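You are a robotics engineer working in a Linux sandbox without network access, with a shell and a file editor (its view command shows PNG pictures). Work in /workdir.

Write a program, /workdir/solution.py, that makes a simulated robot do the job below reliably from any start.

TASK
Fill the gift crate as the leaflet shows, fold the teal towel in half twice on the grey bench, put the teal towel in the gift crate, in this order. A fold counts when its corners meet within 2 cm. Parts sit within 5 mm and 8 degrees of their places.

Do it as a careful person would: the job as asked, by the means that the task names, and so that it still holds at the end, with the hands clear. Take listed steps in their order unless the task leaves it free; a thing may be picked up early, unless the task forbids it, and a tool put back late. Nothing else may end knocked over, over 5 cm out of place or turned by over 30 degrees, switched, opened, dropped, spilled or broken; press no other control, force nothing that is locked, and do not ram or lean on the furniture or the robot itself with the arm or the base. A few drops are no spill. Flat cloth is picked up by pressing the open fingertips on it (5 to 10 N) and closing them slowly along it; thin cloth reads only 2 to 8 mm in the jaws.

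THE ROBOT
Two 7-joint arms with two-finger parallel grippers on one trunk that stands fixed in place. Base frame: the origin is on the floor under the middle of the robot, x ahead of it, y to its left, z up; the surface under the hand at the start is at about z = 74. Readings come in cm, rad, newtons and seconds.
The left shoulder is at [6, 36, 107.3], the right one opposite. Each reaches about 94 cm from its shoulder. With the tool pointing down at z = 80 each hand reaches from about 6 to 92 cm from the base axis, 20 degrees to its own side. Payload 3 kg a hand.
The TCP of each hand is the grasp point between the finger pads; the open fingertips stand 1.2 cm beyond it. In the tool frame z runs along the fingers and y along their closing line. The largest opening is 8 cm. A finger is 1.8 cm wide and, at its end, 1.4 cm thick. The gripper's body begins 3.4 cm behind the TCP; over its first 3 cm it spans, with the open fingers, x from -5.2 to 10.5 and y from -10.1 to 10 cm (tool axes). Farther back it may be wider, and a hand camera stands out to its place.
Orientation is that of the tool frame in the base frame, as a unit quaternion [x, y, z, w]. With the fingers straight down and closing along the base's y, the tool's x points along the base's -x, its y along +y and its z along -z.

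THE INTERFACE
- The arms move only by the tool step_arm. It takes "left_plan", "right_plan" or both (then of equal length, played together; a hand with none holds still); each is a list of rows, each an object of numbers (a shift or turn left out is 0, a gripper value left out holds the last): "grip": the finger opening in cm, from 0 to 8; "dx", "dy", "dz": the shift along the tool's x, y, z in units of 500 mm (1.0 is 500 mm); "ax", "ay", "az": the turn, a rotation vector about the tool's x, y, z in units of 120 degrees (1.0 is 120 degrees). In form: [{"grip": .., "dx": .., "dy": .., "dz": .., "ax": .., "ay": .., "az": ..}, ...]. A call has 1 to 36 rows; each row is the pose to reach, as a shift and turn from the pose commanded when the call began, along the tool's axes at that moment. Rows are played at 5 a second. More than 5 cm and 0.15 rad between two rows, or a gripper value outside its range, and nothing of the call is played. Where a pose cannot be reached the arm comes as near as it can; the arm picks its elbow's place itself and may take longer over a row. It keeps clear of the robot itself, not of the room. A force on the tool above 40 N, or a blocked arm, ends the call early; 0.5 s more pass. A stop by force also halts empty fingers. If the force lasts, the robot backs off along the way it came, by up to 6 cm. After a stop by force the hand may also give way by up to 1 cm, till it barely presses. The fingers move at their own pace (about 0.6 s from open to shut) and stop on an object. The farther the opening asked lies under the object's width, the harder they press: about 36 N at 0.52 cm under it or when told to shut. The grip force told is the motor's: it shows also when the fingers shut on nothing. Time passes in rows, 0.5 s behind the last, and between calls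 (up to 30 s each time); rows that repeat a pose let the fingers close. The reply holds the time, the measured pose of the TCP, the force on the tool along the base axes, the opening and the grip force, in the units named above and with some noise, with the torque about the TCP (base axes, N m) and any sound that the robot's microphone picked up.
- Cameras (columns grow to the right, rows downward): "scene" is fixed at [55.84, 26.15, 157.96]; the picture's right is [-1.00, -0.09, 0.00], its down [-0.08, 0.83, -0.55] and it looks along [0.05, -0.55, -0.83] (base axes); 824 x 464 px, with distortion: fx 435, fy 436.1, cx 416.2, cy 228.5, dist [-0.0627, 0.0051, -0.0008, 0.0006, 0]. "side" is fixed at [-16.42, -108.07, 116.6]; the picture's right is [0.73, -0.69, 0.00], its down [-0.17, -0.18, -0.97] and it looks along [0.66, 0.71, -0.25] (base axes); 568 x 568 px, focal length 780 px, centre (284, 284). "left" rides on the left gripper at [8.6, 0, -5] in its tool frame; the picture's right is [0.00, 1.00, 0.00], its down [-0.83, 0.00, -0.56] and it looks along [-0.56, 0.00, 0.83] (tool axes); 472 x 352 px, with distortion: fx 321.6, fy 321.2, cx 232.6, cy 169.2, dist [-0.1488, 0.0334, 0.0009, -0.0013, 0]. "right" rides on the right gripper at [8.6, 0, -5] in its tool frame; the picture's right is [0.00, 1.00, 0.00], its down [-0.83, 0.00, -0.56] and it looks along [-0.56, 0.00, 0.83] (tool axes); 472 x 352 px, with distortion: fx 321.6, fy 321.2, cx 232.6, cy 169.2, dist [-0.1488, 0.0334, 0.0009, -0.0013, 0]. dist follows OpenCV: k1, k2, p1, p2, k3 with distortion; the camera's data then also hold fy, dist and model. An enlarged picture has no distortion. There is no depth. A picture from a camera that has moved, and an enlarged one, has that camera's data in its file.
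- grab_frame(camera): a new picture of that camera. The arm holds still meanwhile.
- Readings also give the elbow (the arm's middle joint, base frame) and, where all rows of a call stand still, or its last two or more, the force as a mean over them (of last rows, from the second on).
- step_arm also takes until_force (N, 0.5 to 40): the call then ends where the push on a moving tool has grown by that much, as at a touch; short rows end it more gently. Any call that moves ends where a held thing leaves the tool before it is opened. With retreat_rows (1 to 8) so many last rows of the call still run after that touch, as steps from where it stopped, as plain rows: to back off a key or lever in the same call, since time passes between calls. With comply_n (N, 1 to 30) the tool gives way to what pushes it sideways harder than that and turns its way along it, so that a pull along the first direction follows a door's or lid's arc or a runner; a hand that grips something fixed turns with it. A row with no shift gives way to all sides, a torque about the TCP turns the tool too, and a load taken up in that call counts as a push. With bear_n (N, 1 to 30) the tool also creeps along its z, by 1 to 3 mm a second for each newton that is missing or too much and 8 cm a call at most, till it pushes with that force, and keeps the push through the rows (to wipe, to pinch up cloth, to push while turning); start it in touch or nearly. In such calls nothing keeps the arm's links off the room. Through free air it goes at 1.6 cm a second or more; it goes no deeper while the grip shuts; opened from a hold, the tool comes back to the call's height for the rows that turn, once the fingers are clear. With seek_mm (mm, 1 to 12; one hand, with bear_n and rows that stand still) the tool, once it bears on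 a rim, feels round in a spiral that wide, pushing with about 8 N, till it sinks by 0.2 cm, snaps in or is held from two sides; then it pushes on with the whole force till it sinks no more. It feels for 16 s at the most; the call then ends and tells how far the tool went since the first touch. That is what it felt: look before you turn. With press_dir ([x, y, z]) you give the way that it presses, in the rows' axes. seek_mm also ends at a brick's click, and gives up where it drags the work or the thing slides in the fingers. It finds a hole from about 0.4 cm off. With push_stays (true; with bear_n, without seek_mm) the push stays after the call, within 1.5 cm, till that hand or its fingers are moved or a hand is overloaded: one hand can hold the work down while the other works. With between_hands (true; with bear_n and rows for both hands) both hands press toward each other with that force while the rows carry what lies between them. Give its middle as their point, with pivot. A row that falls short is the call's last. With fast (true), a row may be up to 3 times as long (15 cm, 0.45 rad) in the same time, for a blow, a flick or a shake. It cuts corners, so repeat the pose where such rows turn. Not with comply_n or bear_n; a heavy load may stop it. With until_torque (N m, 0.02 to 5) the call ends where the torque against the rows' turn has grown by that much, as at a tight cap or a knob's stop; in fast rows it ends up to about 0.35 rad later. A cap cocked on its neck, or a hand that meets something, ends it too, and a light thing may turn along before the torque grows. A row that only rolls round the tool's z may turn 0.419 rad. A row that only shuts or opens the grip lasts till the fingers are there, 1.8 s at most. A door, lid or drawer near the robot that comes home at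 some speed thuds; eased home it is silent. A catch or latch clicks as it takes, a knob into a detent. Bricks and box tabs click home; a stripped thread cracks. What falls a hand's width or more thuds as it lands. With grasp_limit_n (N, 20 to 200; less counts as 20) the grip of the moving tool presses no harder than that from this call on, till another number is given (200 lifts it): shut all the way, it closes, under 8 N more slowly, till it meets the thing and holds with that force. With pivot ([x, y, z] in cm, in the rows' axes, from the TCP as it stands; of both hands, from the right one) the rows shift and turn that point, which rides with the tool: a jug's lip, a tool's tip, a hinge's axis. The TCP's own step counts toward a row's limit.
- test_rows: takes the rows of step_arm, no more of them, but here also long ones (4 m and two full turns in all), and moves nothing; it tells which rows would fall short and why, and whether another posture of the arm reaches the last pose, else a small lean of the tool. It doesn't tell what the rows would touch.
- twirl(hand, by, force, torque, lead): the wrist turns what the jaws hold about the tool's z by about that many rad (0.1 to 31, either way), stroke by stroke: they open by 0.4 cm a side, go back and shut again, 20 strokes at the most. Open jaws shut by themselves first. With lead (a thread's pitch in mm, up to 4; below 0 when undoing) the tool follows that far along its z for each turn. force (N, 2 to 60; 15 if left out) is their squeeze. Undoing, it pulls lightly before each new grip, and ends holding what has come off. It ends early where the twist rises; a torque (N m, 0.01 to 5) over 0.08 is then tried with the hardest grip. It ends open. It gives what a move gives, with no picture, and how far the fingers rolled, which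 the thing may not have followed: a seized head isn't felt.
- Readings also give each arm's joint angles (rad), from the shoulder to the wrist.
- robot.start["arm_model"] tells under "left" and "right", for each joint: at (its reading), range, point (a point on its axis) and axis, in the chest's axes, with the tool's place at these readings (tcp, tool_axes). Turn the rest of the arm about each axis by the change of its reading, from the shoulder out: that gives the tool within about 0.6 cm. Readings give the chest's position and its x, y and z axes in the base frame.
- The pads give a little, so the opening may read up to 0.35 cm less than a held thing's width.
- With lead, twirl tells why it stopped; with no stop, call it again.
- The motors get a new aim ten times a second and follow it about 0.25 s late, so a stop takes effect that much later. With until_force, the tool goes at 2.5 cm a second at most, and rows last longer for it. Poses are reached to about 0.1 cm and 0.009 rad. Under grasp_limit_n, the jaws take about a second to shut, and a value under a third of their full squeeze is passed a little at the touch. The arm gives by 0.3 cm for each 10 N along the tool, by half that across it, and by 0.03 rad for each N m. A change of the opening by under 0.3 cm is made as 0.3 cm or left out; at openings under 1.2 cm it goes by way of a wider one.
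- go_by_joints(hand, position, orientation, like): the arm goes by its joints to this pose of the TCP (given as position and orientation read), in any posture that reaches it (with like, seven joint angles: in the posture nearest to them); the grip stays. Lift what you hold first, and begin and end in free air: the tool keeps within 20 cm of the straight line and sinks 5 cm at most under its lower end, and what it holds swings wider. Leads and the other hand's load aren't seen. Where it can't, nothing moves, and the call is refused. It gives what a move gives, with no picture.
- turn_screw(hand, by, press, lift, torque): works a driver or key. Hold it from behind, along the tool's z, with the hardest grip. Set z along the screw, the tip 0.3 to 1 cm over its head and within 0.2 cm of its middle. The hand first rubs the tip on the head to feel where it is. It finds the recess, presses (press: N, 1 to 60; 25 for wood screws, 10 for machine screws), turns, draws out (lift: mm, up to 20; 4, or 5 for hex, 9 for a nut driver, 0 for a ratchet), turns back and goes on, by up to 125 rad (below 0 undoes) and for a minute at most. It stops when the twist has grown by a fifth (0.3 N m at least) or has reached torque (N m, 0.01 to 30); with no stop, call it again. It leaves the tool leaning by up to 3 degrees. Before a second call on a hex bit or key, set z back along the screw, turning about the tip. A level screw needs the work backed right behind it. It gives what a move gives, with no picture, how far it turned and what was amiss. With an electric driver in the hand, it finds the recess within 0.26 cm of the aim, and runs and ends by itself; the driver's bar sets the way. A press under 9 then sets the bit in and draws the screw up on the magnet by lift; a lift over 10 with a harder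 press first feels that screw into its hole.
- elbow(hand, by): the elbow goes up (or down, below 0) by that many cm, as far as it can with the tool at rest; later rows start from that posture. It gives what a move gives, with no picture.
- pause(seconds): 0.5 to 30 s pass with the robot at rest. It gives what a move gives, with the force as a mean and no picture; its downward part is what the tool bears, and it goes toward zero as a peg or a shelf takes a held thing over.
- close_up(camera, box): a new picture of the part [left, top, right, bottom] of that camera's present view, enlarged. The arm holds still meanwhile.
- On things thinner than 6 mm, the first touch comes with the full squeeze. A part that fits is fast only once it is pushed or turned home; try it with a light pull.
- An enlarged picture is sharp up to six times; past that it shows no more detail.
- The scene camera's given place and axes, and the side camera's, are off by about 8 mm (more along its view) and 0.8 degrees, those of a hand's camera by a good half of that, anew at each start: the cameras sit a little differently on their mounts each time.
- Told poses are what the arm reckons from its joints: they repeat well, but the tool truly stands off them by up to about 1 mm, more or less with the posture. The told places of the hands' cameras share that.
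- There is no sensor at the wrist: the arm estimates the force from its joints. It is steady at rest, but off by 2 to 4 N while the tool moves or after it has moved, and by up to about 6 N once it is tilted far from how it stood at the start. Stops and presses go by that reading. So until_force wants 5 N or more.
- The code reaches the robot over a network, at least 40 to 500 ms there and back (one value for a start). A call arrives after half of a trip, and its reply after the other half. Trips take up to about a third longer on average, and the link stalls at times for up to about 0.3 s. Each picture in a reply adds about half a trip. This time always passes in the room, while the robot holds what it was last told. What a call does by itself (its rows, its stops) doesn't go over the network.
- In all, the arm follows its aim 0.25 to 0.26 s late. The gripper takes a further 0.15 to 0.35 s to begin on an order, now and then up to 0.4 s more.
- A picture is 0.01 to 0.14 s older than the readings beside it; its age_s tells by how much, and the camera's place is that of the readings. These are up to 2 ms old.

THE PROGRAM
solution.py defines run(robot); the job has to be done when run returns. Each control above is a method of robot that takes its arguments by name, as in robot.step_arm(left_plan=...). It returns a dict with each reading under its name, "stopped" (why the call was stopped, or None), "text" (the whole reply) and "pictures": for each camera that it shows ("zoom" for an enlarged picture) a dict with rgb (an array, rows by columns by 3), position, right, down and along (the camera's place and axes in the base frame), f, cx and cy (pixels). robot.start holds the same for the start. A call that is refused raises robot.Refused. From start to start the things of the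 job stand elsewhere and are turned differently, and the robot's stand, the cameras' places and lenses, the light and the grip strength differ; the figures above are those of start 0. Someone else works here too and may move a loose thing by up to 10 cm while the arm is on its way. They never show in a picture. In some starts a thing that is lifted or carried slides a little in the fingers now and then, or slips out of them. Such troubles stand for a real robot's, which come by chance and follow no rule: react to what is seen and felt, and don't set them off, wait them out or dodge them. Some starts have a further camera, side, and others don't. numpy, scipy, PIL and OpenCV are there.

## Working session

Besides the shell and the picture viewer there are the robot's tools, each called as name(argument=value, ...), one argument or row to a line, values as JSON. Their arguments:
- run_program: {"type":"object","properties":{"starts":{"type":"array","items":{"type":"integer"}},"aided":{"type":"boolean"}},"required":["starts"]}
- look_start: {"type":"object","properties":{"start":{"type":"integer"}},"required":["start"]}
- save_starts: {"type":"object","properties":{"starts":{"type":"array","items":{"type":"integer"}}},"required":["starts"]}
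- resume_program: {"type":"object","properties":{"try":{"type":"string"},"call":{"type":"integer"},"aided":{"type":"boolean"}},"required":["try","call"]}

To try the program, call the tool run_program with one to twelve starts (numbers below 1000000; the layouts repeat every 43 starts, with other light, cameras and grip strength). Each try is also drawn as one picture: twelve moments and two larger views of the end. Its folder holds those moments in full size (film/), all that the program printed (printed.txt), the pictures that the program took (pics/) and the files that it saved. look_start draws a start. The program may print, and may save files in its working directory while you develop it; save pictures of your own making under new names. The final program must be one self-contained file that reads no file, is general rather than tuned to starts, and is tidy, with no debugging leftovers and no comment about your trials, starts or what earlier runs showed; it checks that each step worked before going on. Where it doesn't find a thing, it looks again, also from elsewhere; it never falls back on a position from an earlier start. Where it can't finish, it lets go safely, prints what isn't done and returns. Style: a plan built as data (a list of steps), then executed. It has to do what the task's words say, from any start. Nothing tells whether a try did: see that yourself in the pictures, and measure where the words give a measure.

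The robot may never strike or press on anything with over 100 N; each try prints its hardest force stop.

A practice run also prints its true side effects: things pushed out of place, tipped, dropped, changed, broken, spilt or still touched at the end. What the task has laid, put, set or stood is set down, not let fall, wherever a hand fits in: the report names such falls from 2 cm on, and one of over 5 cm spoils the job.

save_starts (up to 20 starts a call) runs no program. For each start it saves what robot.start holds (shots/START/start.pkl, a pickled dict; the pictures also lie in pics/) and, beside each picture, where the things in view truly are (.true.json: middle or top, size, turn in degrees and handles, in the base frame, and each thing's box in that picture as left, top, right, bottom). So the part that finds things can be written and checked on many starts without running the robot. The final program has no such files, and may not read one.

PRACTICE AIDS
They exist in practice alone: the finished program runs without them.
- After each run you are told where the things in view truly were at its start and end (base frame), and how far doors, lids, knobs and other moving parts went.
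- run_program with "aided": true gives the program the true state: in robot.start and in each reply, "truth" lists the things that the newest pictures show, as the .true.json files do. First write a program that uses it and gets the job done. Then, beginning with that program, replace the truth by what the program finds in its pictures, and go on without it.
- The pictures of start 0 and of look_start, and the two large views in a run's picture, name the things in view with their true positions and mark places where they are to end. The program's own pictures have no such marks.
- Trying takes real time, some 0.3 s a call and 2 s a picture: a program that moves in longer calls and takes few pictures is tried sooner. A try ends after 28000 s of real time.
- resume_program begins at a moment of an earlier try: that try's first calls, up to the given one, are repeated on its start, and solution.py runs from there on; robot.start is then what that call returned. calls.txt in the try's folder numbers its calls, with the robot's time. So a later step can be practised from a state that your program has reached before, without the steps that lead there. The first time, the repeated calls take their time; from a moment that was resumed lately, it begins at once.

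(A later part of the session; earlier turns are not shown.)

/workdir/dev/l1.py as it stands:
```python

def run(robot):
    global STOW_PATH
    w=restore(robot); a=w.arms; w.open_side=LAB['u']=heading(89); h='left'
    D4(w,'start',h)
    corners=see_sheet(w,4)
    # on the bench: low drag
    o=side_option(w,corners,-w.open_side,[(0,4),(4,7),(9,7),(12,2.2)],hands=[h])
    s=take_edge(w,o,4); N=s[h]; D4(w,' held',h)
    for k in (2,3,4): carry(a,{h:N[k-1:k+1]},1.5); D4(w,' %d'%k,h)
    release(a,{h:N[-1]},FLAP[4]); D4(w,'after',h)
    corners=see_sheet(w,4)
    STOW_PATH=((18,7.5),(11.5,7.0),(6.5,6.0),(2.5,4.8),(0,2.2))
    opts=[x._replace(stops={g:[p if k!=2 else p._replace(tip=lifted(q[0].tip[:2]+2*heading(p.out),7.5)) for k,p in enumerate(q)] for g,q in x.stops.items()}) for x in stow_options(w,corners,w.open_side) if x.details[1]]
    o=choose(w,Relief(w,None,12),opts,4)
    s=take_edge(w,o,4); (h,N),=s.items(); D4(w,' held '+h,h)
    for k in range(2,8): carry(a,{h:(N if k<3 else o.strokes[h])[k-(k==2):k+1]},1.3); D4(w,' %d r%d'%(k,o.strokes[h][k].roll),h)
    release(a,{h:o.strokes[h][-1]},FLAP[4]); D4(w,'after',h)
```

```bash
cd /workdir && cat src/f_cloth.py src/h_towel.py src/z_run.py dev/lab.py dev/towel.py dev/only.py
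```

```text
# ---------------------------------------------------------------- seeing the towel

SIDE, LAYER = 29.7, 0.5                     # the towel's edge and thickness
OUTLINE_STEP = 0.25
# layers: the least and the most for the towel's two sides, and how much of that rectangle it fills
SHAPES = {1: ((28.9, 29.0), (31.0, 31.2), 0.938), 2: ((13.0, 29.0), (15.7, 32.3), 0.88), 4: ((13.0, 13.5), (16.2, 17.2), 0.85)}


def normal_of(along):
    """The direction to the right of this one: outward on an outline that runs anticlockwise."""
    return np.array([along[1], -along[0]])


def lifted(xy, height):
    return np.array([xy[0], xy[1], BENCH_Z + height])


def is_teal(view, rgb):
    red, blue = np.moveaxis((tint_of(rgb) - view.camera.grey)[..., :2], -1, 0)
    return (red < -0.28) & (blue > -0.12) & (blue < np.minimum(0.3, -0.6 * red))


def largest_contour(mask):
    contours = cv2.findContours(mask.astype(np.uint8), cv2.RETR_EXTERNAL, cv2.CHAIN_APPROX_NONE)[0]
    return max(contours, key=cv2.contourArea)[:, 0] if contours else np.zeros((0, 2))


def is_plain(view, points):
    """Which points are in the picture and not behind the fingers."""
    rays = unit(points.reshape(-1, 3) - view.position)
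    return view.holds(view.project(points)) & (view.cast([], rays)[2] < 0).reshape(points.shape[:-1])


class Outline:
    """The towel seen from above: evenly spaced points that run anticlockwise, and the rectangle round them."""

    def __init__(self, view, pixels, floor, layers):
        shadows = [view.on_level(pixels, BENCH_Z + floor + z) for z in (0.1, layers * LAYER)]
        self.whole = is_plain(view, shadows[0]).all()
        origin, cell = np.median(shadows[0][:, :2], axis=0) - 40, 0.08
        masks = [cv2.fillPoly(np.zeros((1000, 1000), np.uint8),
                              [np.round(np.clip((shadow[:, :2] - origin) / cell, 0, 999)).astype(np.int32)], 1)
                 for shadow in shadows]
        points = (largest_contour(masks[0] & masks[1]) * cell + origin).astype(np.float32)
        self.area = cv2.contourArea(points)
        points = cv2.approxPolyDP(points, 0.1, True)[:, 0]
        points = points[::1 if cv2.contourArea(points, True) > 0 else -1]
        ring = np.vstack([points, points[:1]]).astype(float)
        run = np.r_[0, np.cumsum(np.linalg.norm(np.diff(ring, axis=0), axis=1))]
        self.points = np.column_stack([np.interp(np.arange(0, run[-1], OUTLINE_STEP), run, c) for c in ring.T])
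        corners = cv2.boxPoints(cv2.minAreaRect(points))
        self.corners = corners[::1 if cv2.contourArea(corners, True) > 0 else -1].astype(float)
        self.middle = self.corners.mean(0)
        self.sides = np.sort(np.linalg.norm(self.corners[1:3] - self.corners[:2], axis=1))

    def moved(self, shift):
        twin = copy(self)
        twin.points, twin.corners, twin.middle = self.points + shift, self.corners + shift, self.middle + shift
        return twin

    def is_neat(self, layers):
        """Whether the towel is the rectangle that it makes in so many layers."""
        (short, long), (least, most, fill) = self.sides, SHAPES[layers]
        gap = max(np.linalg.norm(self.points - corner, axis=1).min() for corner in self.corners)
        return (least < self.sides).all() and (self.sides < most).all() and self.area > fill * short * long and gap < 2.2

    def tips(self):
        """The outline's pointed places, with their angles."""
        arm = round(3.5 / OUTLINE_STEP)
        before, after = self.points - np.roll(self.points, arm, 0), np.roll(self.points, -arm, 0) - self.points
        turn = wrap(np.degrees(np.arctan2(*after.T[::-1]) - np.arctan2(*before.T[::-1])))
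        peak = turn >= np.max([np.roll(turn, k) for k in range(-arm, arm + 1)], axis=0)
        return [(self.points[k], 180 - turn[k]) for k in np.flatnonzero(peak & (turn > 25))]

    def pin(self, point, out):
        """Where a fingertip is set to take the edge that lies outward from the point."""
        way = self.points - point
        abreast = np.abs(way @ normal_of(out)) < 0.7
        return point + out * (max(way[abreast] @ out, default=0.0) - FLAP[1])


def outline_in(view, floor, layers):
    pixels = largest_contour(cv2.morphologyEx(is_teal(view, view.rgb).astype(np.uint8), cv2.MORPH_OPEN, np.ones((3, 3))))
    if len(pixels) < 60 or cv2.contourArea(pixels) < 900:
        return None
    return Outline(view, pixels, floor, layers)


def see_towel(world, layers=1, floor=0.0):
    """Looks for the towel where it was last, then elsewhere, until one picture shows all of it."""
    elsewhere = [apply(world.bench(), (x, y, 0))[:2] for x, y in ((0, 30), (0, 0), (8, 46), (0, -24))]
    for spot in [world.towel_spot] * (world.towel_spot is not None) + elsewhere:
        hand = min(HANDS, key=lambda hand: length(spot - SHOULDER[hand][:2]) - 8 * (hand == "left"))
        world.park(other(hand))
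        for distance in (34, 48, 54, 60)[layers < 4:]:
            target = lifted(spot - distance / 20 * heading(azimuth(hand, spot)), 0)
            world.arms.travel(hand, viewpoint(hand, target, distance, 0, -30), 8)
            view = world.look(hand)
            outline = outline_in(view, floor, layers)
            if outline is None:
                break
            spot = world.towel_spot = outline.middle
            if outline.whole:
                return outline, view
    raise Failed("the towel was not found")


def edge_shift(views, start, end, out, layers, floor):
    """How far outside the line from start to end the towel's edge is seen, or None."""
    steps, shifts = np.arange(-3.0, 3.0, 0.05), []
    for view, point in product(views, np.linspace(start, end, 9)):
        height = 0.1 if out @ (view.position[:2] - point) > 0 else layers * LAYER
        line = lifted(point, floor + height) + np.outer(steps, np.append(out, 0))
        votes = np.where(is_teal(view, view.colours_at(view.project(line)[None])[0]), 1, -1) * is_plain(view, line)
        k = np.cumsum(votes).argmax() + 1
        if votes[max(k - 12, 0):k].sum() >= 10 and votes[k:k + 12].sum() <= -10:
            shifts.append(steps[k] - 0.025)
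    return float(np.median(shifts)) if len(shifts) > 2 else None


def seen_corner(view, corners, k, layers, floor=0.0):
    """Where the view shows the rectangle's corner with this number, or None."""
    corner = corners[k % 4]
    ways = [unit(corners[(k + step) % 4] - corner) for step in (1, -1)]
    for _ in range(2):
        shifts = [edge_shift([view], corner + along, corner + 4.5 * along, -inward, layers, floor)
                  for along, inward in (ways, ways[::-1])]
        if None in shifts:
            return None
        corner = corner - shifts[0] * ways[1] - shifts[1] * ways[0]
    return corner


def find_front(world, views):
    """A frame on the bench's front edge, abreast of the crate, whose x points to the back."""
    lines = np.array([world.bench() @ standing((x, 0), 0, turn)
                      for x, turn in product(np.arange(-26, -17.5, 0.3), np.arange(-8, 8.1, 0.8))])
    points = apply_each(lines, np.array([(x, y, 0) for x in (-0.5, 0.5) for y in np.arange(-30, 56, 2.0)]))
    scores = 0.0
    for view in views:
        level = np.log(view.colours_at(view.project(points)) + 8).reshape(len(lines), 2, -1, 3)
        rays = unit(points.reshape(-1, 3) - view.position)
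        bare = view.holds(view.project(points)) & (view.cast(world.bodies(), rays)[2] < 0).reshape(len(lines), -1)
        step = np.abs(level[:, 0] - level[:, 1]).mean(-1) * bare.reshape(len(lines), 2, -1).all(1)
        scores = scores + np.clip(step, 0, 0.15).sum(1)
    clear = scores.max() > 2 * np.median(scores) + 1
    return lines[scores.argmax()] if clear else world.bench() @ pose((-18.5, 0, 0))


# ---------------------------------------------------------------- spreading the towel

INSET = 2.2                                 # the hands take an edge this far from its ends
# Laying out: how far the fingertips have gone along, their height, and how much of the run-up is left.
LAY_PATH = ((0.0, 33.0, 1.0), (0.0, 26.5, 1.0), (4.5, 21.0, 0.4), (13.5, 12.0, 0.15), (21.5, 4.5, 0.0), (26.2, 1.2, 0.0))
RUN_UPS = (6.0, 1.0)
# A two-handed lift lays the towel along the site (way 1) or against it; sense -1 turns the held edge backward.
Lay = namedtuple("Lay", "way sense run_up")


class Spoiled(Exception):
    """The towel does not lie as the step needs it."""


def lay_stops(site, lay, span=None):
    """Stops that lay the hanging towel on the site, for two hands so far apart or for one."""
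    out = yaw_of(site) + 180 * (lay.way < 0)

    def stops(y):
        return [Stop(apply(site, (lay.way * (run - share * lay.run_up - 14.6), y, z)), out, LAND if z < 5 else AIR,
                     lay.sense * lay.way) for run, z, share in LAY_PATH]

    return {hand: stops(sign * span / 2) for hand, sign in SIGN.items()} if span else stops(0.0)


def prepare_bench(world):
    """Makes both cameras ready and chooses where the towel is to lie."""
    helper = other(world.packer)
    world.park(world.packer)
    world.calibrate(helper)
    views = [see_towel(world)[1], *world.look_around("left", apply(world.bench(), (-16, 30, 0)), 40, (-40, 40))]
    world.front = find_front(world, views)
    square = np.array([(x, y, 0) for x, y in product((-15, 15), repeat=2)])
    sites = []
    for turn, depth, aside in product((0, -30, 30, -60, 60, -90, 90), (3, 5, 8, 12, 17), (15, 18, 22, 25)):
        corners = square @ about("z", turn).T
        site = world.front @ standing((depth - corners[:, 0].min(), aside - corners[:, 1].min()), 0, turn)
        cost = abs(turn) / 30 + max(8 - depth, 0) / 4 + depth / 40 + abs(aside - 23) / 3
        if cost < min((cost for cost, _ in sites), default=np.inf):
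            ways = [lay_stops(site, Lay(way, 1, 1.0), SIDE - 2 * INSET) for way in (-1, 1)]
            taking = {hand: [stops[-1]._replace(leeway=TAKE)] for hand, stops in ways[0].items()}
            costs = [min(plan_strokes(None, stops)[0], 12) for stops in (taking, *ways)]
            sites.append((cost + costs[0] + min(costs[1:]) + 0.3 * max(costs[1:]), site))
    world.site = min(sites, key=lambda option: option[0])[1]


def pairs_of(outline, last_hold):
    """Pairs of the outline's tips: how well worth lifting, whether they seem to span an edge, and the two."""
    pairs = []
    for (a, angle_a), (b, angle_b) in permutations(outline.tips(), 2):
        span, out = length(b - a), normal_of(unit(b - a))
        bulge, depth = ((outline.points - a) @ out).max(), ((a - outline.points) @ out).max()
        if span < 17 or bulge > depth + 4:
            continue
        square = sum(np.clip(1.3 - abs(angle - 90) / 30, 0, 1) for angle in (angle_a, angle_b))
        edge = square * np.clip(1.5 - bulge / 2, 0, 1) * np.clip(1.3 - abs(span - SIDE) / 5, 0, 1)
        again = last_hold is not None and max(np.linalg.norm(last_hold - tip, axis=1).min() for tip in (a, b)) < 8
        worth = 4 * edge * (0.4 if again else 1) + min(span, SIDE) / 2.5 + (360 - angle_a - angle_b) / 60 - 3 * again
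        pairs.append((worth, edge > 0.9, a, b))
    return sorted(pairs, key=lambda pair: -pair[0])


def lift_options(world, outline, last_hold):
    """The ways to lift the towel by two places and lay it on the site."""
    for worth, is_edge, a, b in pairs_of(outline, last_hold)[:8]:
        along = unit(b - a)
        pins = [outline.pin(point, normal_of(along)) for point in (a + INSET * along, b - INSET * along)]
        out, middle = bearing(normal_of(along)), np.mean(pins, axis=0)
        for lay in map(Lay._make, product((1, -1), (1, -1), RUN_UPS)):
            turn = wrap(yaw_of(world.site) + 180 * (lay.sense < 0) - out)
            if abs(turn) > 125:
                continue
            stops = lay_stops(world.site, lay, length(pins[1] - pins[0]))
            for hand, pin in zip(HANDS, pins[::-lay.sense]):
                raised = 0.6 * middle + 0.4 * outline.middle + about("z", turn / 3)[:2, :2] @ (pin - middle)
                stops[hand][:0] = [Stop(lifted(pin, 0.6), out, TAKE), Stop(lifted(pin, 5), out, AIR),
                                   Stop(lifted(raised, 27), out + turn / 3, AIR)]
            slack = (RUN_UPS[0] - lay.run_up) * (0.4 if is_edge else 0.05)
            yield Option(abs(turn) / 90 + (0.5 if is_edge else 2.5) * (lay.way > 0) + slack - worth, stops, lay)


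def stretch(arms, nips):
    """Moves the hands apart until the towel is taut; returns their distance, or None if one lets go."""
    along, start = unit(nips["left"].tip - nips["right"].tip), length(nips["left"].tip - nips["right"].tip)

    def pull_at(span):
        arms.play({hand: [(nip.moved(along * SIGN[hand] * (span - start) / 2).pose(), None)] * 3
                   for hand, nip in nips.items()})
        return (arms.force("right") - arms.force("left")) @ along / 2

    span = start - 2.4 * (start > 23)
    pull_at(span)
    span += 1.2
    slack, pull = pull_at(span), 0.0
    while pull < 2.5 and span < 35 and holding(arms, HANDS):
        span += 1.2
        pull = pull_at(span) - slack
    return span - pull / 3.5 if holding(arms, HANDS) else None


def lift_and_lay(world, relief, lift):
    """Returns where the fingertips let go, or None."""
    arms, first, span = world.arms, at_stop(lift.strokes, 0), None
    if not hover(world, first):
        return None
    if pinch(arms, first, 1, 1.2) and carry(arms, {hand: nips[1:4] for hand, nips in lift.strokes.items()}, 3.0):
        span = stretch(arms, at_stop(lift.strokes, 3))
    if span:
        _, laying = plan_strokes(relief, lay_stops(world.site, lift.details, span), 1, [nip.side for nip in first.values()])
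        laying = laying or {hand: nips[3:] for hand, nips in lift.strokes.items()}
        if carry(arms, laying, 2.0):
            release(arms, at_stop(laying, -1))
            world.towel_spot = world.site[:2, 3]
            return np.array([nips[-1].tip[:2] for nips in laying.values()])
    put_down(world, HANDS)
    return None


def take_alone(world, relief, points, onward):
    """One hand pinches the towel at the first of the points that it can, and goes on by the easiest of the ways."""
    for point in points:
        top, options = 1.0 if relief.gaps(lifted(point, 0), 2) > -0.1 else CRATE_TOP, []
        for hand, out in product(HANDS, range(0, 360, 45)):
            pin = point - heading(out) * SWEEP / 2
            options += [Option(0.0, {hand: [Stop(lifted(pin, top), out, TAKE), *stops]}) for stops in onward(pin, out)]
        chosen = choose(world, relief, options)
        if chosen and hover(world, at_stop(chosen.strokes, 0)):
            onward = {hand: nips[1:] for hand, nips in chosen.strokes.items()}
            if pinch(world.arms, at_stop(chosen.strokes, 0), 1, 2.0) and carry(world.arms, onward):
                release(world.arms, at_stop(chosen.strokes, -1))
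                world.towel_spot = world.site[:2, 3]
            else:
                put_down(world, chosen.strokes)
            return
    raise Failed("the towel cannot be taken where it lies")


def inner_points(outline):
    """The place deepest inside the outline, then places just inside its tips."""
    ring = outline.points.astype(np.float32)
    grid = [outline.middle + step for step in product(range(-9, 10), repeat=2)]
    deepest = max(grid, key=lambda point: cv2.pointPolygonTest(ring, tuple(point), True))
    return [deepest] + [tip + 3 * unit(deepest - tip) for tip, _ in sorted(outline.tips(), key=lambda tip: tip[1])]


def slide(world, relief, outline, shift):
    """Pulls the towel along the bench as it lies."""
    ring = outline.points - outline.points.mean(0)
    foremost = outline.points[(unit(ring) @ unit(shift)).argmax()] - 3.5 * unit(shift)
    take_alone(world, relief, [foremost, *inner_points(outline)],
               lambda pin, out: [[Stop(lifted(place, 2.5), out, SET) for place in (pin, pin + shift)]])


def hang_and_lay(world, relief, outline, attempt):
    """Lifts the towel with one hand until it falls open, and lays it down along the site."""
    def onward(pin, out):
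        sense = 1 if abs(wrap(out - yaw_of(world.site))) <= 90 else -1
        return [[Stop(lifted(pin, 38), out, AIR), *lay_stops(world.site, Lay(way, sense, RUN_UPS[1]))] for way in (1, -1)]

    points = inner_points(outline)
    take_alone(world, relief, np.roll(points, -attempt, axis=0), onward)


def better_places(world, outline):
    """Shifts that take the towel to the middle of the site, and into its nearest corner."""
    site, towel = (apply(invert(world.front), points)[:, :2] for points in (
        apply(world.site, [(x, y, 0) for x, y in product((-15, 15), repeat=2)]),
        [lifted(point, 0) for point in outline.points]))
    shifts = [world.site[:2, 3] - outline.middle, world.front[:2, :2] @ (site.min(0) - towel.min(0))]
    return [shift for shift in shifts if length(shift) > 4]


def spread_towel(world):
    """Lifts the towel by two places and lays it out, again and again, until it lies flat."""
    last_hold = None
    for attempt in range(14):
        outline, _ = see_towel(world)
        if outline.is_neat(1):
            return
        relief, options = Relief(world, None, 12), list(lift_options(world, outline, last_hold))
        for shift in better_places(world, outline) if on_free_bench(world, [outline.middle]) else ():
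            options += [option._replace(cost=option.cost + 4, details=shift)
                        for option in lift_options(world, outline.moved(shift), None)]
        lift = choose(world, relief, options)
        if lift is None or attempt % 7 == 6:
            last_hold = hang_and_lay(world, relief, outline, attempt)
        elif isinstance(lift.details, Lay):
            last_hold = lift_and_lay(world, relief, lift)
        else:
            last_hold = slide(world, relief, outline, lift.details)
    raise Failed("the towel does not come flat")


# ---------------------------------------------------------------- the plan

Step = namedtuple("Step", "goal action arguments", defaults=[()])
SPREAD = Step("spread the towel", spread_towel)
PLAN = [
    Step("find the things", World.survey),
    *(Step(f"put the {name} in its place", pack, (name,)) for name in PARTS),
    Step("check the filled crate", check_packing),
    Step("choose a place for folding", prepare_bench),
    SPREAD,
    Step("fold the towel in half", fold_towel, (1,)),
    Step("fold it in half again", fold_towel, (2,)),
    Step("put the towel in the crate", stow_towel),
    Step("check the towel in the crate", check_towel),
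]
FRESH_STARTS = 4


def run(robot):
    world, number, restarts = World(Arms(robot)), 0, 0
    while number < len(PLAN):
        try:
            PLAN[number].action(world, *PLAN[number].arguments)
            number += 1
        except (Spoiled, Failed, robot.Refused) as trouble:
            if not isinstance(trouble, Spoiled) or restarts == FRESH_STARTS:
                print(f"Stopped: {trouble}. Not done: " + "; ".join(step.goal for step in PLAN[number:]))
                break
            number, restarts = PLAN.index(SPREAD), restarts + 1
    for hand in HANDS:
        world.park(hand)

LAB={}
def C4(w,h=None):
    w.look(h or LAB.get('hand','left')); return np.array(TRUTH['teal towel']['own_corners'])
def P4(w,tag,h=None):
    C=C4(w,h); o=LAB.setdefault('order',np.argsort(C[:,2])); S=C[o]; u=LAB['u']; A=np.c_[u,-normal_of(u)*LAB.get('v',1)]
    D=S[:,None]-S
    print(tag,*np.round((S[1:,:2]-S[0,:2])@A,1),'z',np.round(S[:,2]-74,1),'h%.1f'%np.linalg.norm(D[...,:2],axis=2).max()); return C
def pat(w,h,spot,yaw,z=4,force=8,wipe=(0,0)):
    a=w.arms; T=lambda z,d=(0,0):pose(lifted(spot+np.array(d),z+TIP),tool_axes(yaw))
    a.travel(h,T(z+3),0,z=83); a.move(h,T(z),opening=0)
    a.play({h:[(T(z),0)]*10+[(T(z,np.array(wipe)*k/4),0) for k in range(1,5) if np.any(wipe)]},bear_n=force); z0=a.pose(h)[2,3]-TIP-74
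    a.move(h,shifted(a.pose(h),UP*6)); return z0
def side_option(w,corners,out,path,layers=4,along=0.,hands=HANDS,tipz=1.5):
    k=max(range(4),key=lambda k:outward(corners,k)@out); out=outward(corners,k)
    pin=(corners[k]+corners[(k+1)%4])/2-FLAP*out+along*normal_of(out)
    stops=[Stop(lifted(pin,tipz),bearing(out),TAKE)]+[Stop(lifted(pin+d*out,z),bearing(out),SET if z<3 else SWING) for d,z in path]
    return choose(w,Relief(w,None,12),[Option(0.,{h:stops}) for h in hands],layers)
def observe(w,h,target,yaw,dist=24,pitch=32,zoom=True):
    axes=tool_axes(yaw,pitch); T=pose(np.array(target)-axes@(unit([-0.56,0,0.83])*dist+LENS),axes)
    w.arms.travel(h,T,8); return T
def snap(w,h,box=(136,100,336,250)):
    p=w.arms.call('close_up',camera=h,box=list(box))['pictures']['zoom']; LOG.append(dict(cam=h,tag='snap',pic=p,t=CTX['t']))
def D4(w,tag,h):
    C=C4(w,h); o=LAB.setdefault('order',np.argsort(C[:,2])); S=C[o]; u=LAB['u']
    print(tag,np.round((S[1:,:2]-S[0,:2])@u,1),'z',np.round(S[:,2]-74,1),'w',w.arms.width(h))

# ---- towel hooks
def tw():
    t=TRUTH.get('teal towel')
    return (np.array(t['own_corners']),t['lies_open'],t['top_z']) if t else (np.zeros((4,3)),0,0)
def _see(r,w,layers=1,floor=0.):
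    o=r[0]; C,op,top=tw(); LOG[-1].update(outline=o.points,layers=layers)
    say('see L%d'%layers,'area %.0f'%o.area,o.sides,'gap %.1f'%max(np.linalg.norm(o.points-c,axis=1).min() for c in o.corners),'open',op,'top',top,'LOG',len(LOG)-1)
_wrap(None,'see_towel',_see)
def _sheet(r,w,layers,floor=0.):
    C,op,top=tw(); D=np.linalg.norm(C[:,None]-C,axis=2)
    if layers==1: say('sheet err',np.array([C[np.linalg.norm(C[:,:2]-c,axis=1).argmin(),:2]-c for c in r]).ravel(),'z',C[:,2]); return
    u=w.open_side; A=np.c_[u,-normal_of(u)]
    if layers==2:
        S=C[np.argsort(C[:,:2]@A[:,1])]; P=[p[np.argsort(p[:,2])] for p in (S[:2],S[2:])]
        say('RESULT fold1',*[(p[1,:2]-p[0,:2])@A for p in P],'z',*[p[:,2] for p in P]); return
    S=C[np.argsort(C[:,2])]
    if (S[0,:2]-r.mean(0))@A[:,1]<0: A[:,1]*=-1
    say('RESULT',('crate' if floor else 'fold2'),'max %.1f h%.1f'%(D.max(),np.linalg.norm((C[:,None]-C)[...,:2],axis=2).max()),*((S[1:,:2]-S[0,:2])@A),'z',S[:,2],apply(invert(w.crate.pose),lifted(r.mean(0),0))[:2] if floor else '')
_wrap(None,'see_sheet',_sheet)
_wrap(None,'pinch',lambda r,a,n,l,c=0:say('pinch',[(h,a.width(h),round(float(a.pose(h)[2,3]),2),int(p.roll),int(p.pitch),int(twist(h,p.pose()))) for h,p in n.items()]))
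_wrap(None,'stretch',lambda r,a,n:say('stretch %.1f'%length(n['left'].tip-n['right'].tip),r and round(r,1)))
def _ch(r,w,rl,o,layers=1,tested=True):
    if not tested: return
    if not r: say('no option'); return
    d=r.details; n=r.strokes
    say('chose %.1f'%r.cost,tuple(d) if isinstance(d,Lay) else ('far %.0f'%bearing(d[1]) if np.ndim(d[1]) else 'floor %.1f'%d[1]) if isinstance(d,tuple) else d,[(h[0],s[0].side,int(s[-1].roll),int(s[-1].pitch),int(r.stops[h][-1].out)) for h,s in n.items()],
        'drag %.0f'%length(d[0].mean(0)-LOG[-1]['outline'].mean(0)-d[1]*7.4) if isinstance(d,tuple) and not isinstance(d,Lay) and np.ndim(d[1]) else '')
    LOG[-1].update(pins=[s[0].tip for s in n.values()])
_wrap(None,'choose',_ch)
_wrap(None,'slide',lambda r,w,rl,o,s:say('  slid',s))
_wrap(Arms,'unwind',lambda r,a,h:abs(a.readings[h+'_joint angles'][2])>.35 and say('  still wound',h),False)
_wrap(None,'sight_edge',lambda r,w,s,e,l:say('  unseen edge LOG',len(LOG)) if r is None else say('sight',[round(float(r[h]@heading(s[h].out)),2) for h in s]))
_wrap(None,'put_down',lambda r,w,h:say('  PUT DOWN'))
_wrap(None,'hover',lambda r,w,n:r or say('  no hover'))
_wrap(None,'hang_and_lay',lambda r,*a:say('  hung'))
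_wrap(None,'carry',lambda r,a,s,*k:r or say('  carry failed',[a.width(h) for h in s]))
def _prep(w):
    prepare_bench(w); s=invert(w.front)@w.site; say('site',s[:2,3],'%.0f'%yaw_of(s),'front',w.front[:2,3],'%.1f'%yaw_of(w.front),[c.calibrated for c in w.cameras.values()])
PLAN=[s._replace(action=_prep) if s.action is prepare_bench else s for s in PLAN]
PLAN=[s for s in PLAN if s.action not in (pack,check_packing)]; FRESH_STARTS=0
```

resume_program(
  try="040_start1",
  call=164,
  aided=true,
)

```text
start 1: the program ran to its end; ended at 368 s after 5 calls; force stops 0; side effects: none; picture: runs/041_start1/film.png
truly, at the start (base frame, cm): gift crate middle [62.8, -23.6, 76.5], turned -91.0 degrees; small shampoo bottle middle [67.9, -50.3, 78.8], turned -92.0 degrees; small body wash bottle middle [73.7, -47.4, 78.8], turned -92.0 degrees; small lotion bottle middle [68.1, -43.9, 78.8], turned -92.0 degrees; hand cream jar middle [51.4, -43.8, 76.6], turned -92.0 degrees; guest soap carton middle [62.3, -46.9, 77.5], turned -92.0 degrees; lip balm middle [46.3, -38.5, 77.3], turned -130.0 degrees; scent roller middle [57.3, -42.5, 78.4], turned -92.0 degrees; nail brush carton middle [57.0, -49.2, 77.0], turned -92.0 degrees; gift card middle [79.0, -47.6, 78.9], turned -92.0 degrees; teal towel middle [62.0, 3.0, 76.3], its own corners [[55.3, 0.0, 76.5], [60.5, 7.3, 74.3], [55.0, 5.0, 74.3], [72.1, -6.2, 74.3]], 24% lying open; grey bench top [83.5, -38.5, 74.0], turned -90.0 degrees; gift crate top [56.3, -23.5, 74.6], turned -91.0 degrees; toiletries holder middle [64.2, -47.0, 75.7], turned -92.0 degrees
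truly, at the end (base frame, cm): gift crate middle [62.8, -23.6, 76.5], turned -91.0 degrees; small shampoo bottle middle [67.9, -50.3, 78.8], turned -92.0 degrees; small body wash bottle middle [73.7, -47.4, 78.8], turned -92.0 degrees; small lotion bottle middle [68.1, -43.9, 78.8], turned -92.0 degrees; hand cream jar middle [51.4, -43.8, 76.6], turned -92.0 degrees; guest soap carton middle [62.3, -46.9, 77.5], turned -92.0 degrees; lip balm middle [46.3, -38.5, 77.3], turned -130.0 degrees; scent roller middle [57.3, -42.5, 78.4], turned -92.0 degrees; nail brush carton middle [57.0, -49.2, 77.0], turned -92.0 degrees; gift card middle [79.0, -47.6, 78.9], turned -92.0 degrees; teal towel middle [70.9, 21.7, 75.3], its own corners [[76.7, 29.3, 74.9], [78.3, 28.4, 74.3], [78.0, 28.8, 76.1], [76.9, 29.7, 75.5]], 27% lying open; grey bench top [83.5, -38.5, 74.0], turned -90.0 degrees; gift crate top [56.3, -23.5, 74.6], turned -91.0 degrees; toiletries holder middle [64.2, -47.0, 75.7], turned -92.0 degrees
start [0.9 1.3 0.4] z [0.3 0.9 1.5 2.1] w 8.0
tion(w,corners,-w.open_side,[(0,4),(4,7),(9,7),(12,2.2)],hands=[h])
  File "solution.py", line 2311, in side_option
    pin=(corners[k]+corners[(k+1)%4])/2-FLAP*out+along*normal_of(out)
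                                        ~~~~^~~~
TypeError: unsupported operand type(s) for *: 'dict' and 'float'
```

```bash
cd /workdir && sed -i 's/-FLAP\*out+along/-FLAP[layers]*out+along/' dev/lab.py && ./build.sh dev/state.py dev/lab.py dev/l1.py dev/hook.py dev/towel.py && cat src/a_core.py src/c_arms.py
```

```text
"""Fills the gift crate, folds the teal towel twice and lays it in the crate.

Lengths are in cm, angles in degrees, and poses are 4 x 4 matrices in the base frame.
"""
from collections import namedtuple
from contextlib import suppress
from copy import copy
from functools import lru_cache
from itertools import combinations, permutations, product

import cv2
import numpy as np
from scipy.spatial.transform import Rotation

BENCH_Z = 74.0
HANDS = ("left", "right")
SIGN = {"left": 1, "right": -1}
SHOULDER = {"left": np.array([6.0, 36.0, 107.3]), "right": np.array([6.0, -36.0, 107.3])}
UP = np.array([0.0, 0.0, 1.0])
FINGERS_DOWN = np.diag([-1.0, 1.0, -1.0])
TIP = 1.2                                   # fingertips beyond the TCP
LENS = np.array([8.6, 0.0, -5.0])           # hand camera, tool frame


class Failed(Exception):
    """A step cannot be finished."""


# ---------------------------------------------------------------- geometry

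def unit(v):
    v = np.asarray(v, float)
    return v / np.maximum(np.linalg.norm(v, axis=-1, keepdims=True), 1e-9)


def length(v):
    return float(np.linalg.norm(v))


def wrap(angle, period=360.0):
    return (angle + period / 2) % period - period / 2


def bearing(v):
    return float(np.degrees(np.arctan2(v[1], v[0])))


def heading(angle):
    return np.array([np.cos(np.radians(angle)), np.sin(np.radians(angle))])


def spin(vector):
    """Rotation matrix of a rotation vector in rad."""
    return cv2.Rodrigues(np.asarray(vector, float))[0]


def spin_vector(matrix):
    return Rotation.from_matrix(matrix).as_rotvec()


def about(axis, angle):
    return spin(np.eye(3)["xyz".index(axis)] * np.radians(angle))


def pose(position=(0, 0, 0), axes=np.eye(3)):
    out = np.eye(4)
    out[:3, :3], out[:3, 3] = axes, position
    return out


def standing(xy, z, yaw):
    return pose([xy[0], xy[1], z], about("z", yaw))


def tool_axes(yaw, pitch=0.0, roll=0.0):
    """Fingers down with the camera looking toward yaw; pitch leans the fingers that way."""
    return about("z", yaw) @ about("y", -pitch) @ about("x", roll) @ FINGERS_DOWN


def shifted(frame, shift):
    return pose(frame[:3, 3] + shift, frame[:3, :3])


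def at_height(frame, z):
    return shifted(frame, UP * (z - frame[2, 3]))


def apply(frame, points):
    return np.asarray(points, float) @ frame[:3, :3].T + frame[:3, 3]


def apply_each(frames, points):
    return points @ frames[:, :3, :3].transpose(0, 2, 1) + frames[:, None, :3, 3]


def invert(frame):
    return pose(-frame[:3, :3].T @ frame[:3, 3], frame[:3, :3].T)


def yaw_of(frame):
    return bearing(frame[:3, 0])


def tilt_of(frame):
    return float(np.degrees(np.arccos(np.clip(frame[2, 2], -1, 1))))


# ---------------------------------------------------------------- shapes of the things

Solid = namedtuple("Solid", "round centre half colour bevel")


def box(x, y, z, colour):
    span = np.sort(np.array([x, y, z], float), axis=1)
    return Solid(False, span.mean(1), (span[:, 1] - span[:, 0]) / 2, colour, 0.0)


def cylinder(radius, z, colour, bevel=0.0, at=(0.0, 0.0)):
    return Solid(True, np.array([*at, (z[0] + z[1]) / 2]),
                 np.array([radius, radius, (z[1] - z[0]) / 2]), colour, bevel)


def carton(thick, wide, tall, colour):
    return [box((-thick / 2, thick / 2), (-wide / 2, wide / 2), (0, tall), colour)]


def bottle(colour):
    return [cylinder(1.6, (0, 5.5), colour, 0.25), cylinder(1.6, (5.5, 7.15), colour, 0.9),
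            cylinder(1.1, (7.15, 8.8), "cap", 0.15)]


class Body:
    """A rigid thing made of boxes and cylinders; its origin is the middle of its underside."""

    def __init__(self, name, solids, frame=None, rims=()):
        self.name, self.solids, self.pose, self.rims = name, solids, frame, list(rims)
        self.round = solids[0].round
        self.half = solids[0].half
        self.height = max(s.centre[2] + s.half[2] for s in solids)

    def at(self, frame):
        return Body(self.name, self.solids, frame, self.rims)

    @property
    def middle(self):
        return apply(self.pose, UP * self.height / 2)

    def turned(self, axes):
        """The pose after a turn about the middle, given in the body's own axes."""
        return self.pose @ pose(UP * self.height / 2, axes) @ pose(-UP * self.height / 2)

    def distance(self, points):
        """Signed distance of the points from the surface."""
        local = apply(invert(self.pose), points)
        nearest = np.inf
        for solid in self.solids:
            p = np.abs(local - solid.centre)
            if solid.round:
                q = np.stack([np.hypot(p[..., 0], p[..., 1]), p[..., 2]], -1) - solid.half[1:]
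            else:
                q = p - solid.half
            outside = np.linalg.norm(np.maximum(q, 0), axis=-1)
            nearest = np.minimum(nearest, outside + np.minimum(q.max(-1), 0))
        return nearest


# name: solids, place in the crate (x toward the card slot, y to the left), place in the holder
Part = namedtuple("Part", "solids seat stock")
PARTS = {
    "gift card": Part(carton(0.3, 6.0, 9.0, "orange"), (16.6, 0.0, 2.8), (14.8, 0.0)),
    "hand cream jar": Part([cylinder(2.2, (0, 4.4), "pink", 0.25)], (12.48, -7.4, 1.0), (-12.9, 2.7)),
    "lotion bottle": Part(bottle("white"), (12.48, -1.7, 1.0), (3.8, 3.2)),
    "body wash bottle": Part(bottle("black"), (12.48, 3.2, 1.0), (9.5, 0.0)),
    "shampoo bottle": Part(bottle("green"), (12.48, 8.1, 1.0), (3.8, -3.2)),
    "nail brush carton": Part(carton(2.0, 5.6, 5.2, "blue"), (6.47, -7.1, 1.0), (-7.1, -2.5)),
    "lip balm": Part([cylinder(0.95, (0, 6.6), "red", 0.15)], (6.47, 1.7, 1.0), (-12.9, -4.0)),
    "scent roller": Part([cylinder(0.95, (0, 8.0), "purple", 0.15)], (6.47, -1.9, 1.0), (-7.1, 4.2)),
    "soap carton": Part(carton(2.2, 5.8, 6.2, "yellow"), (6.47, 7.0, 1.0), (-1.9, 0.0)),
}
CARD = "gift card"
SEAM = {"hand cream jar": 1.1, "lip balm": 2.05, "scent roller": 2.0}       # below the top
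CRATE_FLOOR, INSERT_TOP, CRATE_TOP = 0.6, 3.0, 5.0
BAY = np.array([[-16.7, -10.5], [3.7, 10.5]])       # the towel's compartment
HOLDER_FLOOR, HOLDER_TOP = 0.4, 1.6


def pocket(part, xy, z, play, colour):
    """The rim of the pocket that takes the part."""
    foot = part.solids[0]
    return Solid(foot.round, np.array([*xy, z]), (foot.half + play) * (1, 1, 0), colour, 0.0)


def make_crate():
    walls = (0, CRATE_TOP)
    solids = [box((-17.3, 15.9), (-11.1, 11.1), (0, CRATE_FLOOR), "wood"),
              box((-17.3, 15.9), (-11.1, -10.5), walls, "wood"),
              box((-17.3, 15.9), (10.5, 11.1), walls, "wood"),
              box((-17.3, -16.7), (-11.1, 11.1), walls, "wood"),
              box((15.3, 15.9), (-11.1, 11.1), walls, "wood"),
              box((15.9, 17.3), (-4.0, 4.0), walls, "wood"),
              box((3.7, 4.27), (-10.5, 10.5), (0, 3.6), "wood"),
              box((4.27, 15.3), (-10.5, 10.5), (0, INSERT_TOP), "insert")]
    rims = [pocket(part, part.seat[:2], 2.76, 0.08, "insert") for name, part in PARTS.items() if name != CARD]
    return Body("gift crate", solids, rims=rims)


def make_holder():
    solids = [box((-15.85, 15.85), (-5.8, 5.8), (0, HOLDER_TOP), "holder"),
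              box((13.85, 15.85), (-5.8, 5.8), (0, 3.4), "holder")]
    rims = [pocket(part, part.stock, HOLDER_TOP, 0.2, "holder") for name, part in PARTS.items() if name != CARD]
    return Body("holder", solids, rims=rims)


def make_hand(opening, frame=np.eye(4), slack=0.0):
    solids = [box((-2.2, 2.2), (-10.1, 10.1), (-5.0, -3.4), "hand"),
              box((-3.2, 3.2), (-10.1, 10.1), (-11.0, -5.0), "hand"),
              box((-5.7, -3.2), (-2.0, 2.0), (-9.2, -4.6), "hand"),
              box((7.2, 11.8), (-1.8, 1.8), (-10.0, -5.2), "hand"),
              box((-4.5, 4.5), (-4.5, 4.5), (-20.0, -11.0), "hand")]
    for side, (z, thick) in product((-1, 1), (((-0.2, TIP), 1.45), ((-1.5, -0.2), 2.0), ((-3.4, -1.5), 2.8))):
        solids.append(box((-0.9, 0.9), (side * opening / 2, side * (opening / 2 + thick)), z, "hand"))
    if slack:
        solids = [s._replace(half=s.half + slack) for s in solids[5:]]
    return Body("hand", solids, frame)


@lru_cache(None)
def hand_skin(opening):
    """Points on the faces of the hand that can lead a move, in the tool frame."""
    points = []
    for solid in make_hand(opening).solids:
        step = 0.45 if solid.half[0] < 1 else 1.0 if solid.centre[2] > -11 else 1.8
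        axes = [np.linspace(-h, h, int(np.ceil(2 * h / step)) + 1) for h in solid.half]
        grid = np.stack(np.meshgrid(*axes), -1).reshape(-1, 3)
        leading = np.isclose(np.abs(grid[:, 0]), solid.half[0]) | np.isclose(grid[:, 2], solid.half[2])
        points.append(grid[leading] + solid.centre)
    return np.vstack(points)


@lru_cache(None)
def skin_of(name):
    """Evenly spread points on a thing's surface with their normals, areas and colours."""
    body = make_crate() if name == "gift crate" else Body(name, PARTS[name].solids)
    step = 2.2 if name == "gift crate" else 0.33 * (body.half[1] * body.height) ** 0.4
    patches = []

    def spread(half):
        count = max(1, round(2 * half / step))
        return (np.arange(count) * 2 + 1 - count) * half / count, 2 * half / count

    for solid in body.solids:
        (xs, dx), (ys, dy), (zs, dz) = (spread(half) for half in solid.half)
        if solid.round:
            arcs, arc = spread(np.pi * solid.half[0])
            ring = [np.append(heading(np.degrees(a / solid.half[0])), 0) for a in arcs]
            found = [(out * solid.half[0] + UP * z, out, arc * dz) for out, z in product(ring, zs)]
            found += [(np.array([x, y, end * solid.half[2]]), UP * end, dx * dy)
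                      for x, y, end in product(xs, ys, (-1, 1)) if np.hypot(x, y) < solid.half[0]]
        else:
            found = []
            for axis, end in product(range(3), (-1, 1)):
                spans = [[end * solid.half[k]] if k == axis else span for k, span in enumerate((xs, ys, zs))]
                area = dx * dy * dz / (dx, dy, dz)[axis]
                found += [(np.array(point), np.eye(3)[axis] * end, area) for point in product(*spans)]
        patches += [(point + solid.centre, normal, area, solid.colour) for point, normal, area in found]
    points, normals, areas, colours = (np.array(column) for column in zip(*patches))
    bare = body.at(np.eye(4)).distance(points + 0.05 * normals) > 0.02
    if name == "gift crate":
        bare &= normals[:, 2] > 0.5
    return points[bare], normals[bare], areas[bare], colours[bare]


def hit_depth(solid, origin, rays):
    """How far each ray goes until it meets the solid (body frame)."""
    origin = origin - solid.centre
    with np.errstate(all="ignore"):
        a, b = (-solid.half - origin) / rays, (solid.half - origin) / rays
        near, far = np.minimum(a, b), np.maximum(a, b)
        if solid.round:
            square, along = (rays[:, :2] ** 2).sum(1), rays[:, :2] @ origin[:2]
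            root = np.sqrt(along ** 2 - square * (origin[:2] @ origin[:2] - solid.half[0] ** 2))
            near[:, :2], far[:, :2] = ((-along - root) / square)[:, None], ((root - along) / square)[:, None]
        enter, leave = near.max(1), far.min(1)
        return np.where((enter < leave) & (enter > 0), enter, np.inf)


def cast(bodies, origin, rays):
    """Depth, colour name and body number (-1: the bench) of what each ray meets first."""
    depth = np.where(rays[:, 2] < -1e-6, (BENCH_Z - origin[2]) / np.minimum(rays[:, 2], -1e-6), 1e3)
    colour, owner = np.full(len(rays), "bench", "U8"), np.full(len(rays), -1)
    for number, body in enumerate(bodies):
        start, local = apply(invert(body.pose), origin), rays @ body.pose[:3, :3]
        for solid in body.solids:
            way = solid.centre - start
            near = np.flatnonzero((local @ way) ** 2 > way @ way - solid.half @ solid.half)
            if len(near):
                hit = hit_depth(solid, start, local[near])
                first = hit < depth[near]
                near = near[first]
                depth[near], colour[near], owner[near] = hit[first], solid.colour, number
    return depth, colour, owner


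# ---------------------------------------------------------------- the arms

ROW_SHIFT, ROW_TURN, MOST_ROWS = 4.0, 0.13, 36
WRIST_MIDDLE, WRIST_RANGE = {"left": -45.0, "right": 45.0}, 160.0
UPPER_ARM, FOREARM = 32.66, 39.28
HAND_POINTS = np.array([(0, 0, -24), (0, 0, -19), (0, 0, -13), (0, -6, -7), (0, 6, -7), (6.5, 0, -7.5)])
SAFE_Z = BENCH_Z + 17.0                     # an empty hand clears everything from here up


def azimuth(hand, position):
    return bearing(np.asarray(position)[:2] - SHOULDER[hand][:2])


def twist(hand, tools):
    """The yaw of the tool poses, counted from the direction in which the arm reaches."""
    way, axes = tools[..., :2, 3] - SHOULDER[hand][:2], tools[..., :3, :3] @ FINGERS_DOWN
    yaw = np.arctan2(axes[..., 1, 0] - axes[..., 0, 1], axes[..., 0, 0] + axes[..., 1, 1])
    return wrap(np.degrees(yaw - np.arctan2(way[..., 1], way[..., 0])) - WRIST_MIDDLE[hand]) + WRIST_MIDDLE[hand]


def wrist(hand, tools):
    """Where the wrist is for the tool poses: it stands off the tool's axis toward the shoulder."""
    fingers = tools[..., :3, 2]
    flange = tools[..., :3, 3] - 20.7 * fingers
    way = flange - SHOULDER[hand]
    return flange - 8.8 * unit(way - (way * fingers).sum(-1, keepdims=True) * fingers)


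def spare_reach(hand, tools):
    """How much farther the arm could stretch or bend at the tool poses; below 0 it cannot get there."""
    span = np.linalg.norm(wrist(hand, tools) - SHOULDER[hand], axis=-1)
    turnable = np.abs(twist(hand, tools) - WRIST_MIDDLE[hand]) < WRIST_RANGE
    return np.where(turnable, np.minimum(UPPER_ARM + FOREARM - span, span - 19.0), -10.0)


def skeleton(hand, tools):
    """Points along the forearm, the wrist and the hand at the tool poses, with the elbow at its highest."""
    joint = wrist(hand, tools)
    span = np.linalg.norm(joint - SHOULDER[hand], axis=-1, keepdims=True)
    way = (joint - SHOULDER[hand]) / span
    along = np.minimum((span ** 2 + UPPER_ARM ** 2 - FOREARM ** 2) / (2 * span), UPPER_ARM)
    elbow = SHOULDER[hand] + along * way + np.sqrt(UPPER_ARM ** 2 - along ** 2) * unit(UP - way[:, 2:] * way)
    forearm = np.linspace(elbow, joint, 7, axis=1)
    return np.concatenate([forearm, apply_each(tools, HAND_POINTS)], axis=1)


def arm_gaps(tools):
    """How far the arms keep apart, for each pair of the left and the right hand's tool poses."""
    a, b = (skeleton(hand, tools[hand]) for hand in HANDS)
    squares = (a ** 2).sum(-1)[:, :, None, None] + (b ** 2).sum(-1) - 2 * np.tensordot(a, b, (2, 2))
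    return np.sqrt(np.maximum(squares.min((1, 3)), 0)) - 10.0


def coordinates(hand, tool):
    """Position, lean as a rotation vector, and yaw on the side that the wrist can turn to."""
    axis = np.cross(-UP, tool[:3, 2])
    lean = unit(axis) * np.arctan2(length(axis), -tool[2, 2])
    return np.r_[tool[:3, 3], lean, azimuth(hand, tool[:3, 3]) + twist(hand, tool)]


def between(hand, start, goal, count):
    """So many poses on the way to the goal, which is the last."""
    steps = np.linspace(coordinates(hand, start), coordinates(hand, goal), count + 1)[1:]
    return [pose(x[:3], spin(x[3:6]) @ tool_axes(x[6])) for x in steps]


def row_count(hand, start, goal, shift, turn):
    step = coordinates(hand, goal) - coordinates(hand, start)
    swing = np.hypot(length(step[3:6]), np.radians(step[6]))
    return max(1, int(np.ceil(max(length(step[:3]) / shift, swing / turn))))


def viewpoint(hand, target, distance, turn=0.0, steepest=-20):
    """A tool pose from which the hand's camera sees the target, as steeply as the reach allows."""
    frames = []
    for pitch in (*range(steepest, 31, 10), *range(steepest - 10, -41, -10)):
        axes = tool_axes(azimuth(hand, target) + turn, pitch)
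        frame = pose(target - axes @ (unit([-0.48, 0, 0.88]) * distance + LENS), axes)
        frames.append(at_height(frame, max(frame[2, 3], SAFE_Z + 3)))
    return max(frames, key=lambda frame: min(spare_reach(hand, frame), 2.5))


class Arms:
    """Moves the hands along lists of (pose, opening) and keeps the newest readings."""

    def __init__(self, robot):
        self.robot, self.readings = robot, dict(robot.start)

    def call(self, control, **arguments):
        reply = getattr(self.robot, control)(**arguments)
        self.readings.update(reply)
        return reply

    def pose(self, hand):
        axes = Rotation.from_quat(self.readings[hand + "_orientation"]).as_matrix()
        return pose(self.readings[hand + "_position"], axes)

    def width(self, hand):
        return self.readings[hand + "_width"]

    def force(self, hand):
        return np.array(self.readings[hand + "_wrist_force"])

    @staticmethod
    def rows(start, path):
        rows, turn = [], np.zeros(3)
        for frame, opening in path:
            step = invert(start) @ frame
            short = spin_vector(step[:3, :3])
            turn = min(short, short - 2 * np.pi * unit(short), key=lambda vector: length(vector - turn))
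            numbers = np.r_[step[:3, 3] / 50, turn / np.radians(120)]
            row = dict(zip(("dx", "dy", "dz", "ax", "ay", "az"), numbers.tolist()))
            if opening is not None:
                row["grip"] = float(np.clip(opening, 0, 8))
            rows.append(row)
        return rows

    def paths(self, goals, opening=None, shift=ROW_SHIFT, turn=ROW_TURN):
        """Cuts the hands' equally long lists of goals into short rows that run in step."""
        paths = {hand: [] for hand in goals}
        for leg in range(len(next(iter(goals.values())))):
            ends = {hand: (frames[leg - 1] if leg else self.pose(hand), frames[leg]) for hand, frames in goals.items()}
            count = max(row_count(hand, *pair, shift, turn) for hand, pair in ends.items())
            for hand, pair in ends.items():
                paths[hand] += [(frame, opening) for frame in between(hand, *pair, count)]
        return paths

    def play(self, paths, starts=None, **options):
        """Returns None if all rows were played, else why not."""
        starts = starts or {hand: self.pose(hand) for hand in paths}
        for first in range(0, len(next(iter(paths.values()))), MOST_ROWS):
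            part = {hand: path[first:first + MOST_ROWS] for hand, path in paths.items()}
            plans = {hand + "_plan": self.rows(starts[hand], path) for hand, path in part.items()}
            reply = self.call("step_arm", **plans, **options)
            if reply["stopped"] or "out of reach" in reply["text"]:
                return reply["stopped"] or "out of reach"
            starts = {hand: path[-1][0] for hand, path in part.items()}
        return None

    def move(self, hand, *frames, opening=None, shift=ROW_SHIFT, **options):
        return self.play(self.paths({hand: frames}, opening, shift), **options)

    def can_reach(self, goals):
        paths = self.paths(goals, shift=40.0, turn=1.2)
        reply = self.robot.test_rows(**{hand + "_plan": self.rows(self.pose(hand), path)
                                        for hand, path in paths.items()})
        return not any("fall short" in key for key in reply)

    def route(self, hand, goal, z=SAFE_Z, start=None):
        """Up, across and down."""
        start = self.pose(hand) if start is None else start
        rise = [at_height(start, z)] if start[2, 3] < z - 0.5 else []
        over = [at_height(goal, z)] if goal[2, 3] < z - 0.5 else []
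        return rise + over + [goal]

    def travel(self, hand, goal, opening=None, z=SAFE_Z):
        """Takes the empty hand to a pose in free air; returns whether it got there."""
        for _ in range(2):
            if self.pose(hand)[2, 3] < z - 3:
                self.move(hand, at_height(self.pose(hand), z))
            self.unwind(hand)
            if self.move(hand, *self.route(hand, goal, z), opening=opening) != "out of reach":
                break
        return length(self.pose(hand)[:3, 3] - goal[:3, 3]) < 1.0

    def unwind(self, hand):
        """Brings an elbow that has swung aside back to its usual place."""
        joints = self.readings[hand + "_joint angles"]
        if abs(joints[2]) < 0.35:
            return
        if self.pose(hand)[2, 3] < SAFE_Z + 8:
            self.move(hand, at_height(self.pose(hand), SAFE_Z + 9))
        tool = self.pose(hand)
        like = [-SIGN[hand] * np.radians(azimuth(hand, tool[:3, 3])), 0.0, 0.0, *joints[3:]]
        with suppress(self.robot.Refused):
            self.call("go_by_joints", hand=hand, position=tool[:3, 3].tolist(),
                      orientation=Rotation.from_matrix(tool[:3, :3]).as_quat().tolist(), like=like)

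    def grip(self, hand, opening):
        self.play({hand: [(self.pose(hand), opening)]})


def other(hand):
    return HANDS[1 - HANDS.index(hand)]
```

resume_program(
  try="040_start1",
  call=164,
  aided=true,
)

```text
start 1: the program ran to its end; ended at 394 s after 14 calls; force stops 0; side effects: none; picture: runs/042_start1/film.png
truly, at the start (base frame, cm): gift crate middle [62.8, -23.6, 76.5], turned -91.0 degrees; small shampoo bottle middle [67.9, -50.3, 78.8], turned -92.0 degrees; small body wash bottle middle [73.7, -47.4, 78.8], turned -92.0 degrees; small lotion bottle middle [68.1, -43.9, 78.8], turned -92.0 degrees; hand cream jar middle [51.4, -43.8, 76.6], turned -92.0 degrees; guest soap carton middle [62.3, -46.9, 77.5], turned -92.0 degrees; lip balm middle [46.3, -38.5, 77.3], turned -130.0 degrees; scent roller middle [57.3, -42.5, 78.4], turned -92.0 degrees; nail brush carton middle [57.0, -49.2, 77.0], turned -92.0 degrees; gift card middle [79.0, -47.6, 78.9], turned -92.0 degrees; teal towel middle [62.0, 3.0, 76.3], its own corners [[55.3, 0.0, 76.5], [60.5, 7.3, 74.3], [55.0, 5.0, 74.3], [72.1, -6.2, 74.3]], 24% lying open; grey bench top [83.5, -38.5, 74.0], turned -90.0 degrees; gift crate top [56.3, -23.5, 74.6], turned -91.0 degrees; toiletries holder middle [64.2, -47.0, 75.7], turned -92.0 degrees
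truly, at the end (base frame, cm): gift crate middle [62.8, -23.6, 76.5], turned -91.0 degrees; small shampoo bottle middle [67.9, -50.3, 78.8], turned -92.0 degrees; small body wash bottle middle [73.7, -47.4, 78.8], turned -92.0 degrees; small lotion bottle middle [68.1, -43.9, 78.8], turned -92.0 degrees; hand cream jar middle [51.4, -43.8, 76.6], turned -92.0 degrees; guest soap carton middle [62.3, -46.9, 77.5], turned -92.0 degrees; lip balm middle [46.3, -38.5, 77.3], turned -130.0 degrees; scent roller middle [57.3, -42.5, 78.4], turned -92.0 degrees; nail brush carton middle [57.0, -49.2, 77.0], turned -92.0 degrees; gift card middle [79.0, -47.6, 78.9], turned -92.0 degrees; teal towel middle [70.7, 22.4, 75.3], its own corners [[76.1, 30.3, 74.9], [77.7, 29.5, 74.3], [77.5, 29.5, 76.0], [76.4, 30.6, 75.5]], 27% lying open; grey bench top [83.5, -38.5, 74.0], turned -90.0 degrees; gift crate top [56.3, -23.5, 74.6], turned -91.0 degrees; toiletries holder middle [64.2, -47.0, 75.7], turned -92.0 degrees
start [0.9 1.3 0.4] z [0.3 0.9 1.5 2.1] w 8.0
Traceback (most recent call last):
  File "solution.py", line 2395, in run
    try: _run(robot)
         ~~~~^^^^^^^
  File "solution.py", line 2330, in run
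    s=take_edge(w,o,4); N=s[h]; D4(w,' held',h)
                          ~^^^
TypeError: 'NoneType' object is not subscriptable
```

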